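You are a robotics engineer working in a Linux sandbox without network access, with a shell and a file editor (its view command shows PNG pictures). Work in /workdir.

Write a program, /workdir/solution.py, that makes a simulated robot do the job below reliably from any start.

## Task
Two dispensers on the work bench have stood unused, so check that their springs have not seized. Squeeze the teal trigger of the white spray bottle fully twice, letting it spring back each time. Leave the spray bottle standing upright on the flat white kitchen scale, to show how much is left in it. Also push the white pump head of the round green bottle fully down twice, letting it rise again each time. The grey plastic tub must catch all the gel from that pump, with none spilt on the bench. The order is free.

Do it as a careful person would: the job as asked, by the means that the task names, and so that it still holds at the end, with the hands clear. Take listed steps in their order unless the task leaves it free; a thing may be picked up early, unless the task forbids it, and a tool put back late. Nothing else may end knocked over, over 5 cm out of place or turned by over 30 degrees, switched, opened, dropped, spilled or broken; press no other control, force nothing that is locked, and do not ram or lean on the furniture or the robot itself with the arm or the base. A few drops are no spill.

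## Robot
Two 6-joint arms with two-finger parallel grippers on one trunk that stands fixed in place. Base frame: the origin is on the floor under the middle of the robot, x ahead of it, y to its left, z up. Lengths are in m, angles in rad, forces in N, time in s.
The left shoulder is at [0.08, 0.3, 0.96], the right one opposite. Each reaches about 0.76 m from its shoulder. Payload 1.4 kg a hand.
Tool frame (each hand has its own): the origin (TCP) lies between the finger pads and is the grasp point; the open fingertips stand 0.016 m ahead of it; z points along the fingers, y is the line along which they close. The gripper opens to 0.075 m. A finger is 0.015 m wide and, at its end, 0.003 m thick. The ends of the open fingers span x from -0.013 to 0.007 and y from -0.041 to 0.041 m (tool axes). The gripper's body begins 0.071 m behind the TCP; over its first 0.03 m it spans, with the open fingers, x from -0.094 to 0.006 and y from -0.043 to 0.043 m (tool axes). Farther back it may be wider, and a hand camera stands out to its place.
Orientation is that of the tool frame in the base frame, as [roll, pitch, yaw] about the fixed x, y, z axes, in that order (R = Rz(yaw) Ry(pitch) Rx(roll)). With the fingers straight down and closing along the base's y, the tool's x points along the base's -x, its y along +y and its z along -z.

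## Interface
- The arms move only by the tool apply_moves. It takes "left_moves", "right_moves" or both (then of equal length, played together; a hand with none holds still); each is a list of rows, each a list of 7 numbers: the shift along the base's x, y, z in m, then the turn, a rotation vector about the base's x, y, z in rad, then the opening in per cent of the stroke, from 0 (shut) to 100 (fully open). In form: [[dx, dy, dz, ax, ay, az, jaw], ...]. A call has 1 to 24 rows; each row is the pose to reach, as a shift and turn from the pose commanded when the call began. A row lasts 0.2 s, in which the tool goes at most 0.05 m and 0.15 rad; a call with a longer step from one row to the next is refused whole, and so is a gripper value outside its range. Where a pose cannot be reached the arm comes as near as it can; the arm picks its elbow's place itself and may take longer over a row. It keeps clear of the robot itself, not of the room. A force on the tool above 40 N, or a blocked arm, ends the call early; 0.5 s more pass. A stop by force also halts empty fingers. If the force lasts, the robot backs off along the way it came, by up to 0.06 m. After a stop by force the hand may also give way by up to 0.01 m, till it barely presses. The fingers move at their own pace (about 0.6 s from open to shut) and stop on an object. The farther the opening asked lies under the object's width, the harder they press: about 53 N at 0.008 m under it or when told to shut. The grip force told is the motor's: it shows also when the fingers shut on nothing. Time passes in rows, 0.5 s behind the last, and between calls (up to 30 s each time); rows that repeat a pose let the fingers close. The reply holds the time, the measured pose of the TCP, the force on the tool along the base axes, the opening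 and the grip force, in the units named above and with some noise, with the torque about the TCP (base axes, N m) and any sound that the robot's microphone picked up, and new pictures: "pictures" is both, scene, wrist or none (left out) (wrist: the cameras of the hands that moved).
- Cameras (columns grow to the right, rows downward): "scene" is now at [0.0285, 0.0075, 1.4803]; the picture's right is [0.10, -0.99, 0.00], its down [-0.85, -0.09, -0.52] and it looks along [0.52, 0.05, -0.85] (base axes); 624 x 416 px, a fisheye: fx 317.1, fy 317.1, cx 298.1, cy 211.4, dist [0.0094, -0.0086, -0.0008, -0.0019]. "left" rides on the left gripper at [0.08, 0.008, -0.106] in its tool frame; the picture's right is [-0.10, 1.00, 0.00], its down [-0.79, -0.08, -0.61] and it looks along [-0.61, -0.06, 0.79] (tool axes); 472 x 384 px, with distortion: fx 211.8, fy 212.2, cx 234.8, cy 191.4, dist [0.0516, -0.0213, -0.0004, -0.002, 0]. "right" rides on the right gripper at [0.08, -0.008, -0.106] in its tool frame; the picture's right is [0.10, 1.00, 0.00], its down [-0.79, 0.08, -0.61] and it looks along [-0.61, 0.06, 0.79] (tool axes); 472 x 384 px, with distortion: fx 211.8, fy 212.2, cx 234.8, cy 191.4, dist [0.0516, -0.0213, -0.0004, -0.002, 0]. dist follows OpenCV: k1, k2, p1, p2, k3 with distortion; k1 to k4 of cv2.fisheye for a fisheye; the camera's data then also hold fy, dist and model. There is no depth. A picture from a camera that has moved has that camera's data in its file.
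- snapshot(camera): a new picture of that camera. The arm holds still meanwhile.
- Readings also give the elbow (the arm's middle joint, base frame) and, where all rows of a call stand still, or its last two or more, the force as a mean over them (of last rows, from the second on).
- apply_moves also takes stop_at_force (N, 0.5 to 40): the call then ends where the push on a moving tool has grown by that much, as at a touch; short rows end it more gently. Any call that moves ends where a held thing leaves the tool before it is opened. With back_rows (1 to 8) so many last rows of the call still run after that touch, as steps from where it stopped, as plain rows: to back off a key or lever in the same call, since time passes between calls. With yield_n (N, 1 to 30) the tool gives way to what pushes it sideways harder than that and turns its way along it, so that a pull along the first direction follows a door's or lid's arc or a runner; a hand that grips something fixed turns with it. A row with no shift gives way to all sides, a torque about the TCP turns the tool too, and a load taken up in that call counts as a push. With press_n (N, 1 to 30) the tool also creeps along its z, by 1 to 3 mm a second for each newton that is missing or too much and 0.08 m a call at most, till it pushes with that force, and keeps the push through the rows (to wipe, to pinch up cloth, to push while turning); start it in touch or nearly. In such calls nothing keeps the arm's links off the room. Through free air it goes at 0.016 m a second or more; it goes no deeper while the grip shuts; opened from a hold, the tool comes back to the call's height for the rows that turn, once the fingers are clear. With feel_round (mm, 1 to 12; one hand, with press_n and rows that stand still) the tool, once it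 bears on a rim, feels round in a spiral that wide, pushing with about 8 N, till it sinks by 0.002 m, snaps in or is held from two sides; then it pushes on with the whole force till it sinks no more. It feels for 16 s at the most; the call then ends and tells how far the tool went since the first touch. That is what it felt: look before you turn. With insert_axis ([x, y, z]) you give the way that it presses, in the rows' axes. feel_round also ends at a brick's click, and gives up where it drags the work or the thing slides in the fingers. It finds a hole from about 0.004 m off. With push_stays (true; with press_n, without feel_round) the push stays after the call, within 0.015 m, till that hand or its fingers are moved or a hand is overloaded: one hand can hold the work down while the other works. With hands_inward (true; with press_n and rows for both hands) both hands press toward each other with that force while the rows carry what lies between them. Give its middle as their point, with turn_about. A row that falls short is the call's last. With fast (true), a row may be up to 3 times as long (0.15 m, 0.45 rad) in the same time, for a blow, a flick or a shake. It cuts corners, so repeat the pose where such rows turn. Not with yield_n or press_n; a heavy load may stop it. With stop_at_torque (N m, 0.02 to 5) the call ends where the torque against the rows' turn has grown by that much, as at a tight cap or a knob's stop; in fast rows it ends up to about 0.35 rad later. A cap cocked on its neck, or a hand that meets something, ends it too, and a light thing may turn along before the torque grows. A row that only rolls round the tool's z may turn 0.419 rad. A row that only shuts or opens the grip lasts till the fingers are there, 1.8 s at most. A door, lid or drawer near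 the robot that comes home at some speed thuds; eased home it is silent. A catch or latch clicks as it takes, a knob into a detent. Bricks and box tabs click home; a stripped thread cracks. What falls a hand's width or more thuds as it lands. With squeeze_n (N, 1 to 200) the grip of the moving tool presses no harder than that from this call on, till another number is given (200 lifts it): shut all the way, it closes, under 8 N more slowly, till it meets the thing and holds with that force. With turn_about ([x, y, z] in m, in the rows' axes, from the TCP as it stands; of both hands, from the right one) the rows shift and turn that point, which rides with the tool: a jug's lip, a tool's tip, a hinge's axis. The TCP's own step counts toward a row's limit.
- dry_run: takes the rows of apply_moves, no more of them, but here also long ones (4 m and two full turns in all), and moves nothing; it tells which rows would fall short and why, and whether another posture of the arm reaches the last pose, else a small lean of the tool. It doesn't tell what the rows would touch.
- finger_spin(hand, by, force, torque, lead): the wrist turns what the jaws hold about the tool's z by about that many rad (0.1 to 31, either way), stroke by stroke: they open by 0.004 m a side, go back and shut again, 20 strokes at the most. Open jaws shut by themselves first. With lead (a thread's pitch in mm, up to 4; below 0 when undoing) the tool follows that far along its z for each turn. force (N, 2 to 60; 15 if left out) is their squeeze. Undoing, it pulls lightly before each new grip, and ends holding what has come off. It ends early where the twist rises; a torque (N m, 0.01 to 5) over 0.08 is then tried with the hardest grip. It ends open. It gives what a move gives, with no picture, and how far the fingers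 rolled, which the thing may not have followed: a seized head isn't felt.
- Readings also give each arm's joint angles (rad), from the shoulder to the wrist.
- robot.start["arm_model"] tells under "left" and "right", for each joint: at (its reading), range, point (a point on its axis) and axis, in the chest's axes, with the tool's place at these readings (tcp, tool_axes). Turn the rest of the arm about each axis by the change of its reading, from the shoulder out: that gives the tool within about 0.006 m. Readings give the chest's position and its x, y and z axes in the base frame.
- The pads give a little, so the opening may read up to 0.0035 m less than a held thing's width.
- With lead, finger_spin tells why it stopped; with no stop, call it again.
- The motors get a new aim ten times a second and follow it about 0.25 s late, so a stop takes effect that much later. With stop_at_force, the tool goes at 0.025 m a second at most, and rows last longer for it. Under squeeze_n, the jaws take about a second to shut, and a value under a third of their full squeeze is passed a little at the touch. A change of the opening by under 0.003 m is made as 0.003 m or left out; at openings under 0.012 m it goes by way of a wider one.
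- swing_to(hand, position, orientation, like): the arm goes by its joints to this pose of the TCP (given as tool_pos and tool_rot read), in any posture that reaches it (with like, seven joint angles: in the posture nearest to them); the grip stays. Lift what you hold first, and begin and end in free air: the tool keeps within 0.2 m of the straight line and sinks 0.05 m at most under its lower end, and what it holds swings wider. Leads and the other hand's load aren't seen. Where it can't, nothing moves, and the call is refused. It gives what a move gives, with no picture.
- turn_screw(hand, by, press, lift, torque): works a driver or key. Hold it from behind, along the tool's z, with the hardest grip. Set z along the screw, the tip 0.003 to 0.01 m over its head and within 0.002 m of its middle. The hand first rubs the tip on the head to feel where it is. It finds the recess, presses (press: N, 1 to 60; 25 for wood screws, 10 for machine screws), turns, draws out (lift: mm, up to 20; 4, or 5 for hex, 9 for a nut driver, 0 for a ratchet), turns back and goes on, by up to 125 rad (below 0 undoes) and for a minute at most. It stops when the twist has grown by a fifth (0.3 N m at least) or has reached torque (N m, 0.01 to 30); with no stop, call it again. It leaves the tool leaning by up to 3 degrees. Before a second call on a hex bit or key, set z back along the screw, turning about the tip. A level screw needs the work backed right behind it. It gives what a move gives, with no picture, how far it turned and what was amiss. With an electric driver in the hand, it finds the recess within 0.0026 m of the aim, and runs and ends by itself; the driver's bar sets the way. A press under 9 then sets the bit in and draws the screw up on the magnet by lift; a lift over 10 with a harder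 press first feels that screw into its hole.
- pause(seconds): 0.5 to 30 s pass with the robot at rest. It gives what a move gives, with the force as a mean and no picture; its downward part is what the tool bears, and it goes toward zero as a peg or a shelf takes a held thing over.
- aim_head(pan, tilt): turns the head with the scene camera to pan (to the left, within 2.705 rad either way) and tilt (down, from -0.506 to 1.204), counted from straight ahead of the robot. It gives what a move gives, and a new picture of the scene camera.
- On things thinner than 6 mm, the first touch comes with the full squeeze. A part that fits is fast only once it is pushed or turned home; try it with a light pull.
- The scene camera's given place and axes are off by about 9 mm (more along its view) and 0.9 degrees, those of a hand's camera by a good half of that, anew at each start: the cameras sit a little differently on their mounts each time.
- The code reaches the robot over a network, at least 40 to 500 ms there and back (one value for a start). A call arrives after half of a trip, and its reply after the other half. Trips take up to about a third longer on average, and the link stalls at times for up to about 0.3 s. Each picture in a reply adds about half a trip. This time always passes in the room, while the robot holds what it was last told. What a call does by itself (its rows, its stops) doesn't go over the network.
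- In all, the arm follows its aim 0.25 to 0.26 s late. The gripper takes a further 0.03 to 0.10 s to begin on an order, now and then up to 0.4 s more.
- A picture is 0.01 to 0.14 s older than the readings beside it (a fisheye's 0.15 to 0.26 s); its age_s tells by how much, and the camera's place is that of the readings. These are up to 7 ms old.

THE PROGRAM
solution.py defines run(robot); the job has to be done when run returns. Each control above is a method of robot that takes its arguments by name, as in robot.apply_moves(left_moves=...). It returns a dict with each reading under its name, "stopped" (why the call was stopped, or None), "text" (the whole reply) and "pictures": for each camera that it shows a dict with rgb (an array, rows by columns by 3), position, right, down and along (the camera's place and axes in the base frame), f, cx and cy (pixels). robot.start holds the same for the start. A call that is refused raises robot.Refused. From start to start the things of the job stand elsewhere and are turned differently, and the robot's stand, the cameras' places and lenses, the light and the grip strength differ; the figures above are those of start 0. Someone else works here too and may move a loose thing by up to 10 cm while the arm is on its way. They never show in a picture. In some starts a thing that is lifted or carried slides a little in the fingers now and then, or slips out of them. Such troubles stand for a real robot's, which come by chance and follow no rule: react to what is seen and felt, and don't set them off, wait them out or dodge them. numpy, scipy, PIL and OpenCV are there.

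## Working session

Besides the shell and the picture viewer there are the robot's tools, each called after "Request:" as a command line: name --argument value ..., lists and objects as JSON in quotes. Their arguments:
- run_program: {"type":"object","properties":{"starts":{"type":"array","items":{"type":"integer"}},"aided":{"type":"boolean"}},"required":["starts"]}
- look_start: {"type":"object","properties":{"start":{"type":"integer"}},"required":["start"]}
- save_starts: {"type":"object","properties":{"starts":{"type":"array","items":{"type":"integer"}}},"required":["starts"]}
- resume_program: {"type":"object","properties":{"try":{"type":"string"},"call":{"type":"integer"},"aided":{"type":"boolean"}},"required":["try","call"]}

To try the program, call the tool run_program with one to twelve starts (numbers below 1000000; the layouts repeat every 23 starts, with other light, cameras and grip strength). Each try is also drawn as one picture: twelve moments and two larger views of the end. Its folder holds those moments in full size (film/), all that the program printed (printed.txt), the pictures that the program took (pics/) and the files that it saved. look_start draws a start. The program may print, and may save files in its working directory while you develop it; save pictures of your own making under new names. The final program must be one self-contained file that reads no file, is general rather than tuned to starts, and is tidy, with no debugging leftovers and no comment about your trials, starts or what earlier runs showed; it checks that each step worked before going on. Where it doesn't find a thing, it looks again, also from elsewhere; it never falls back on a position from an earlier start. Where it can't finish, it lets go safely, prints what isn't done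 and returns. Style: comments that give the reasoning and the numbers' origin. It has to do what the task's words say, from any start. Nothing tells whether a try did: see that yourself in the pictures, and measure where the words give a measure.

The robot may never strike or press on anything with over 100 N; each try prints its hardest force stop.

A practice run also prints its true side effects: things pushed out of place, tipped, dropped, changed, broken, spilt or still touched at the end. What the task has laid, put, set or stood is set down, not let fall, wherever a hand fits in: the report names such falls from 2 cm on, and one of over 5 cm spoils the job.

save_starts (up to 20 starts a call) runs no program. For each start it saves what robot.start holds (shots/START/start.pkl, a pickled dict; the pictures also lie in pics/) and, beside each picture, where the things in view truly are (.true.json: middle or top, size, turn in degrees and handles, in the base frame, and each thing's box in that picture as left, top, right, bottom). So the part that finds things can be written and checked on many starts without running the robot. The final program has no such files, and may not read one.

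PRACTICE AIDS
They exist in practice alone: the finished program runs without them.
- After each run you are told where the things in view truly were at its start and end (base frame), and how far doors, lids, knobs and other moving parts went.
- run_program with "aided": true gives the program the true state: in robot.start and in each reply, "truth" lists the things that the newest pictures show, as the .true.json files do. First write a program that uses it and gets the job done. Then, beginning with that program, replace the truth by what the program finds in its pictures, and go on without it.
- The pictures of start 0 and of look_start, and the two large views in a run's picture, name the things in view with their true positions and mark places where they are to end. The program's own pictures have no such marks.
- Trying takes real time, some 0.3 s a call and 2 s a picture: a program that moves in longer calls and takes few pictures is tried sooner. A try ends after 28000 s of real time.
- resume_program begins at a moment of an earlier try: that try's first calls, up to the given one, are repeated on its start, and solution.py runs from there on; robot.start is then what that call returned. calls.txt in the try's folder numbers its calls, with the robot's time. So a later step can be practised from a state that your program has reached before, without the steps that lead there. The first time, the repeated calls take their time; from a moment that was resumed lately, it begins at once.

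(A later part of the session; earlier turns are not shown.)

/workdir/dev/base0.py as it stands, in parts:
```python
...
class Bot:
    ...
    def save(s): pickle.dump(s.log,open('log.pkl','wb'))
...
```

View /workdir/runs/071_start558/film.png

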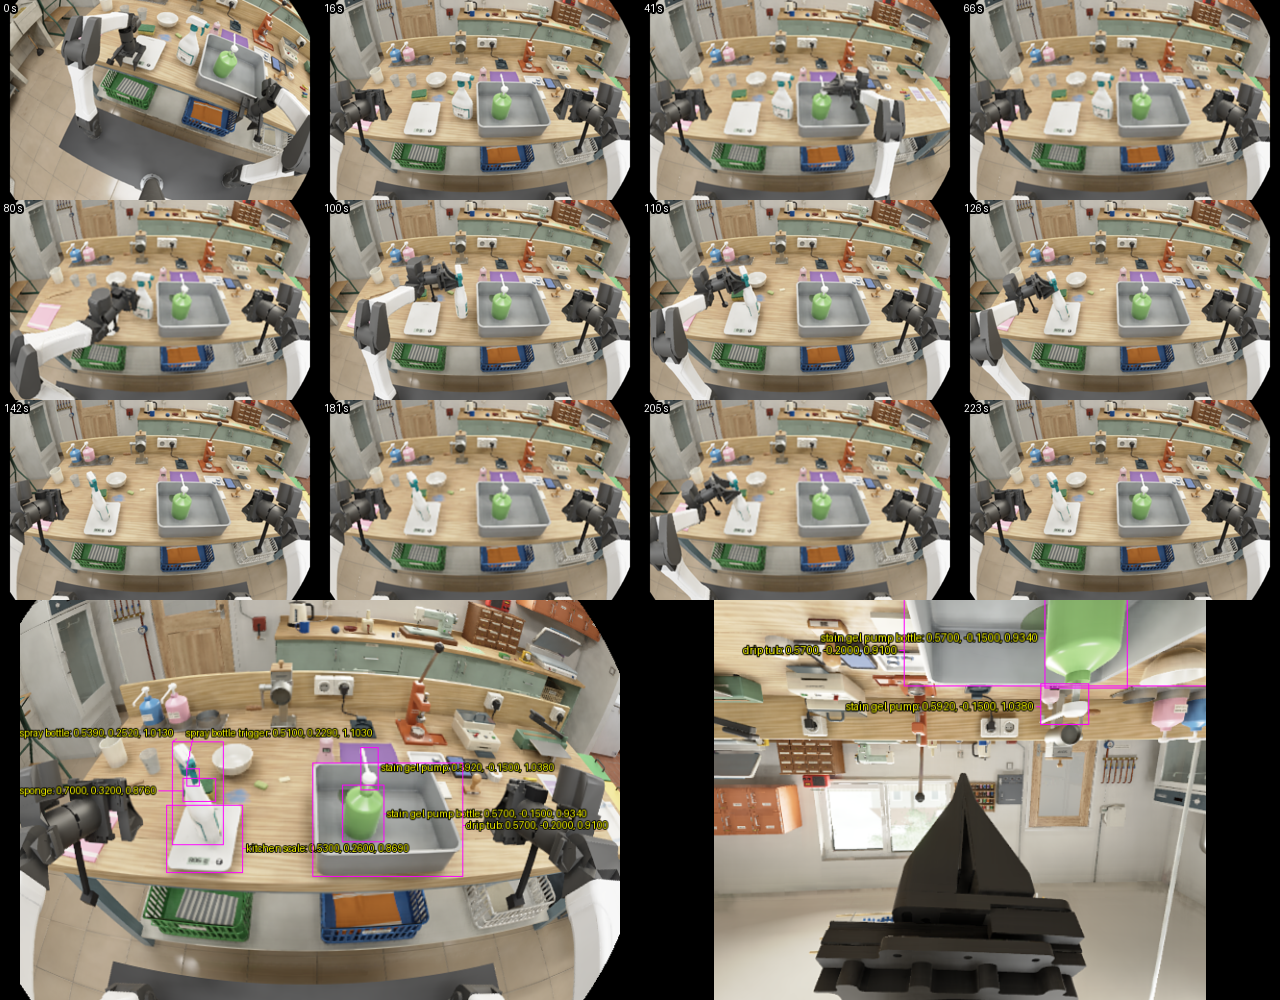

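```bash
cd /workdir && python - <<'EOF'
from PIL import Image, ImageDraw
ns=[128,133,146,156,159,163]
W,H=472,384
im=Image.new('RGB',(3*W,2*H))
for k,n in enumerate(ns):
    p=Image.open(f'runs/071_start558/pics/{n}_left.png').convert('RGB').rotate(180)
    ImageDraw.Draw(p).text((5,5),str(n),fill=(255,255,0))
    im.paste(p,(k%3*W,k//3*H))
im.save('tmp/s558.png')
EOF
```

```text
(no output)
```

View /workdir/tmp/s558.png

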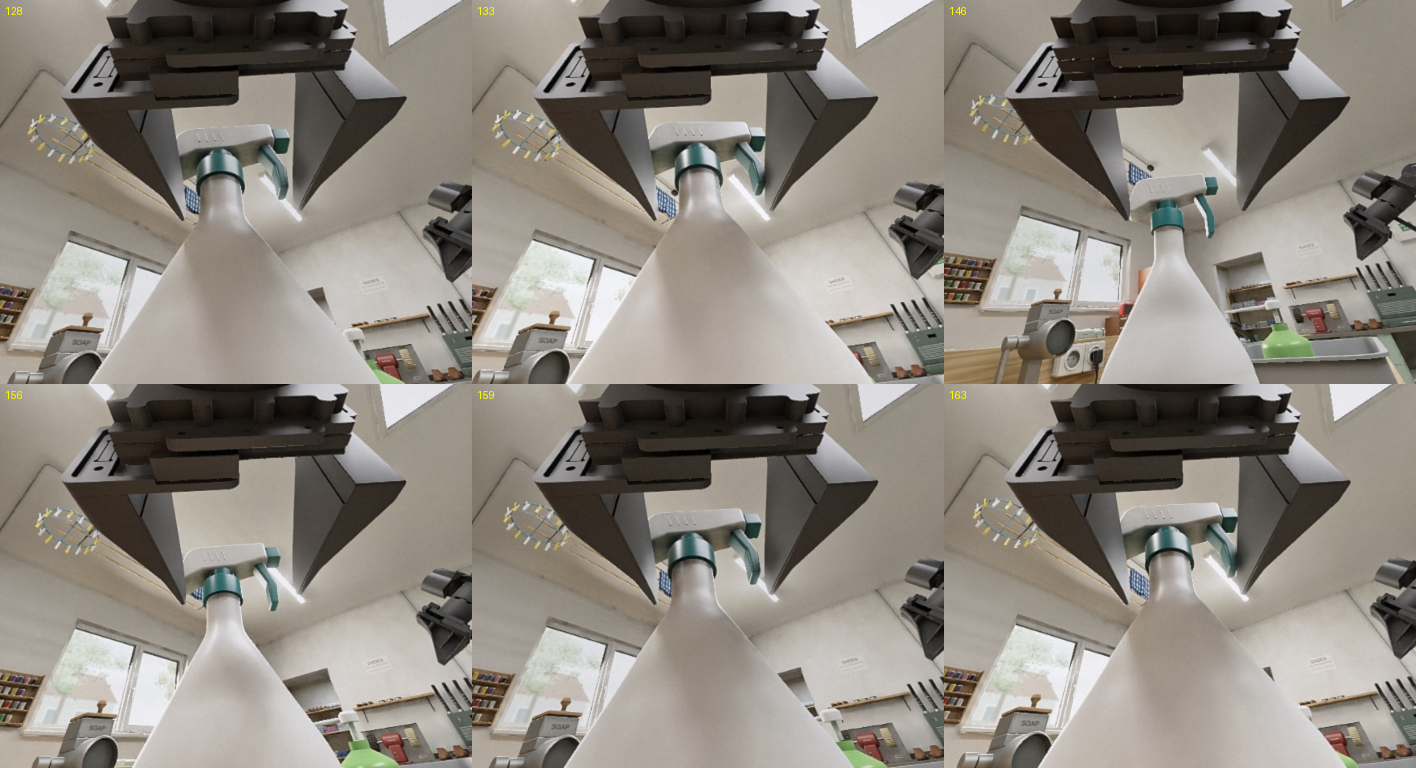

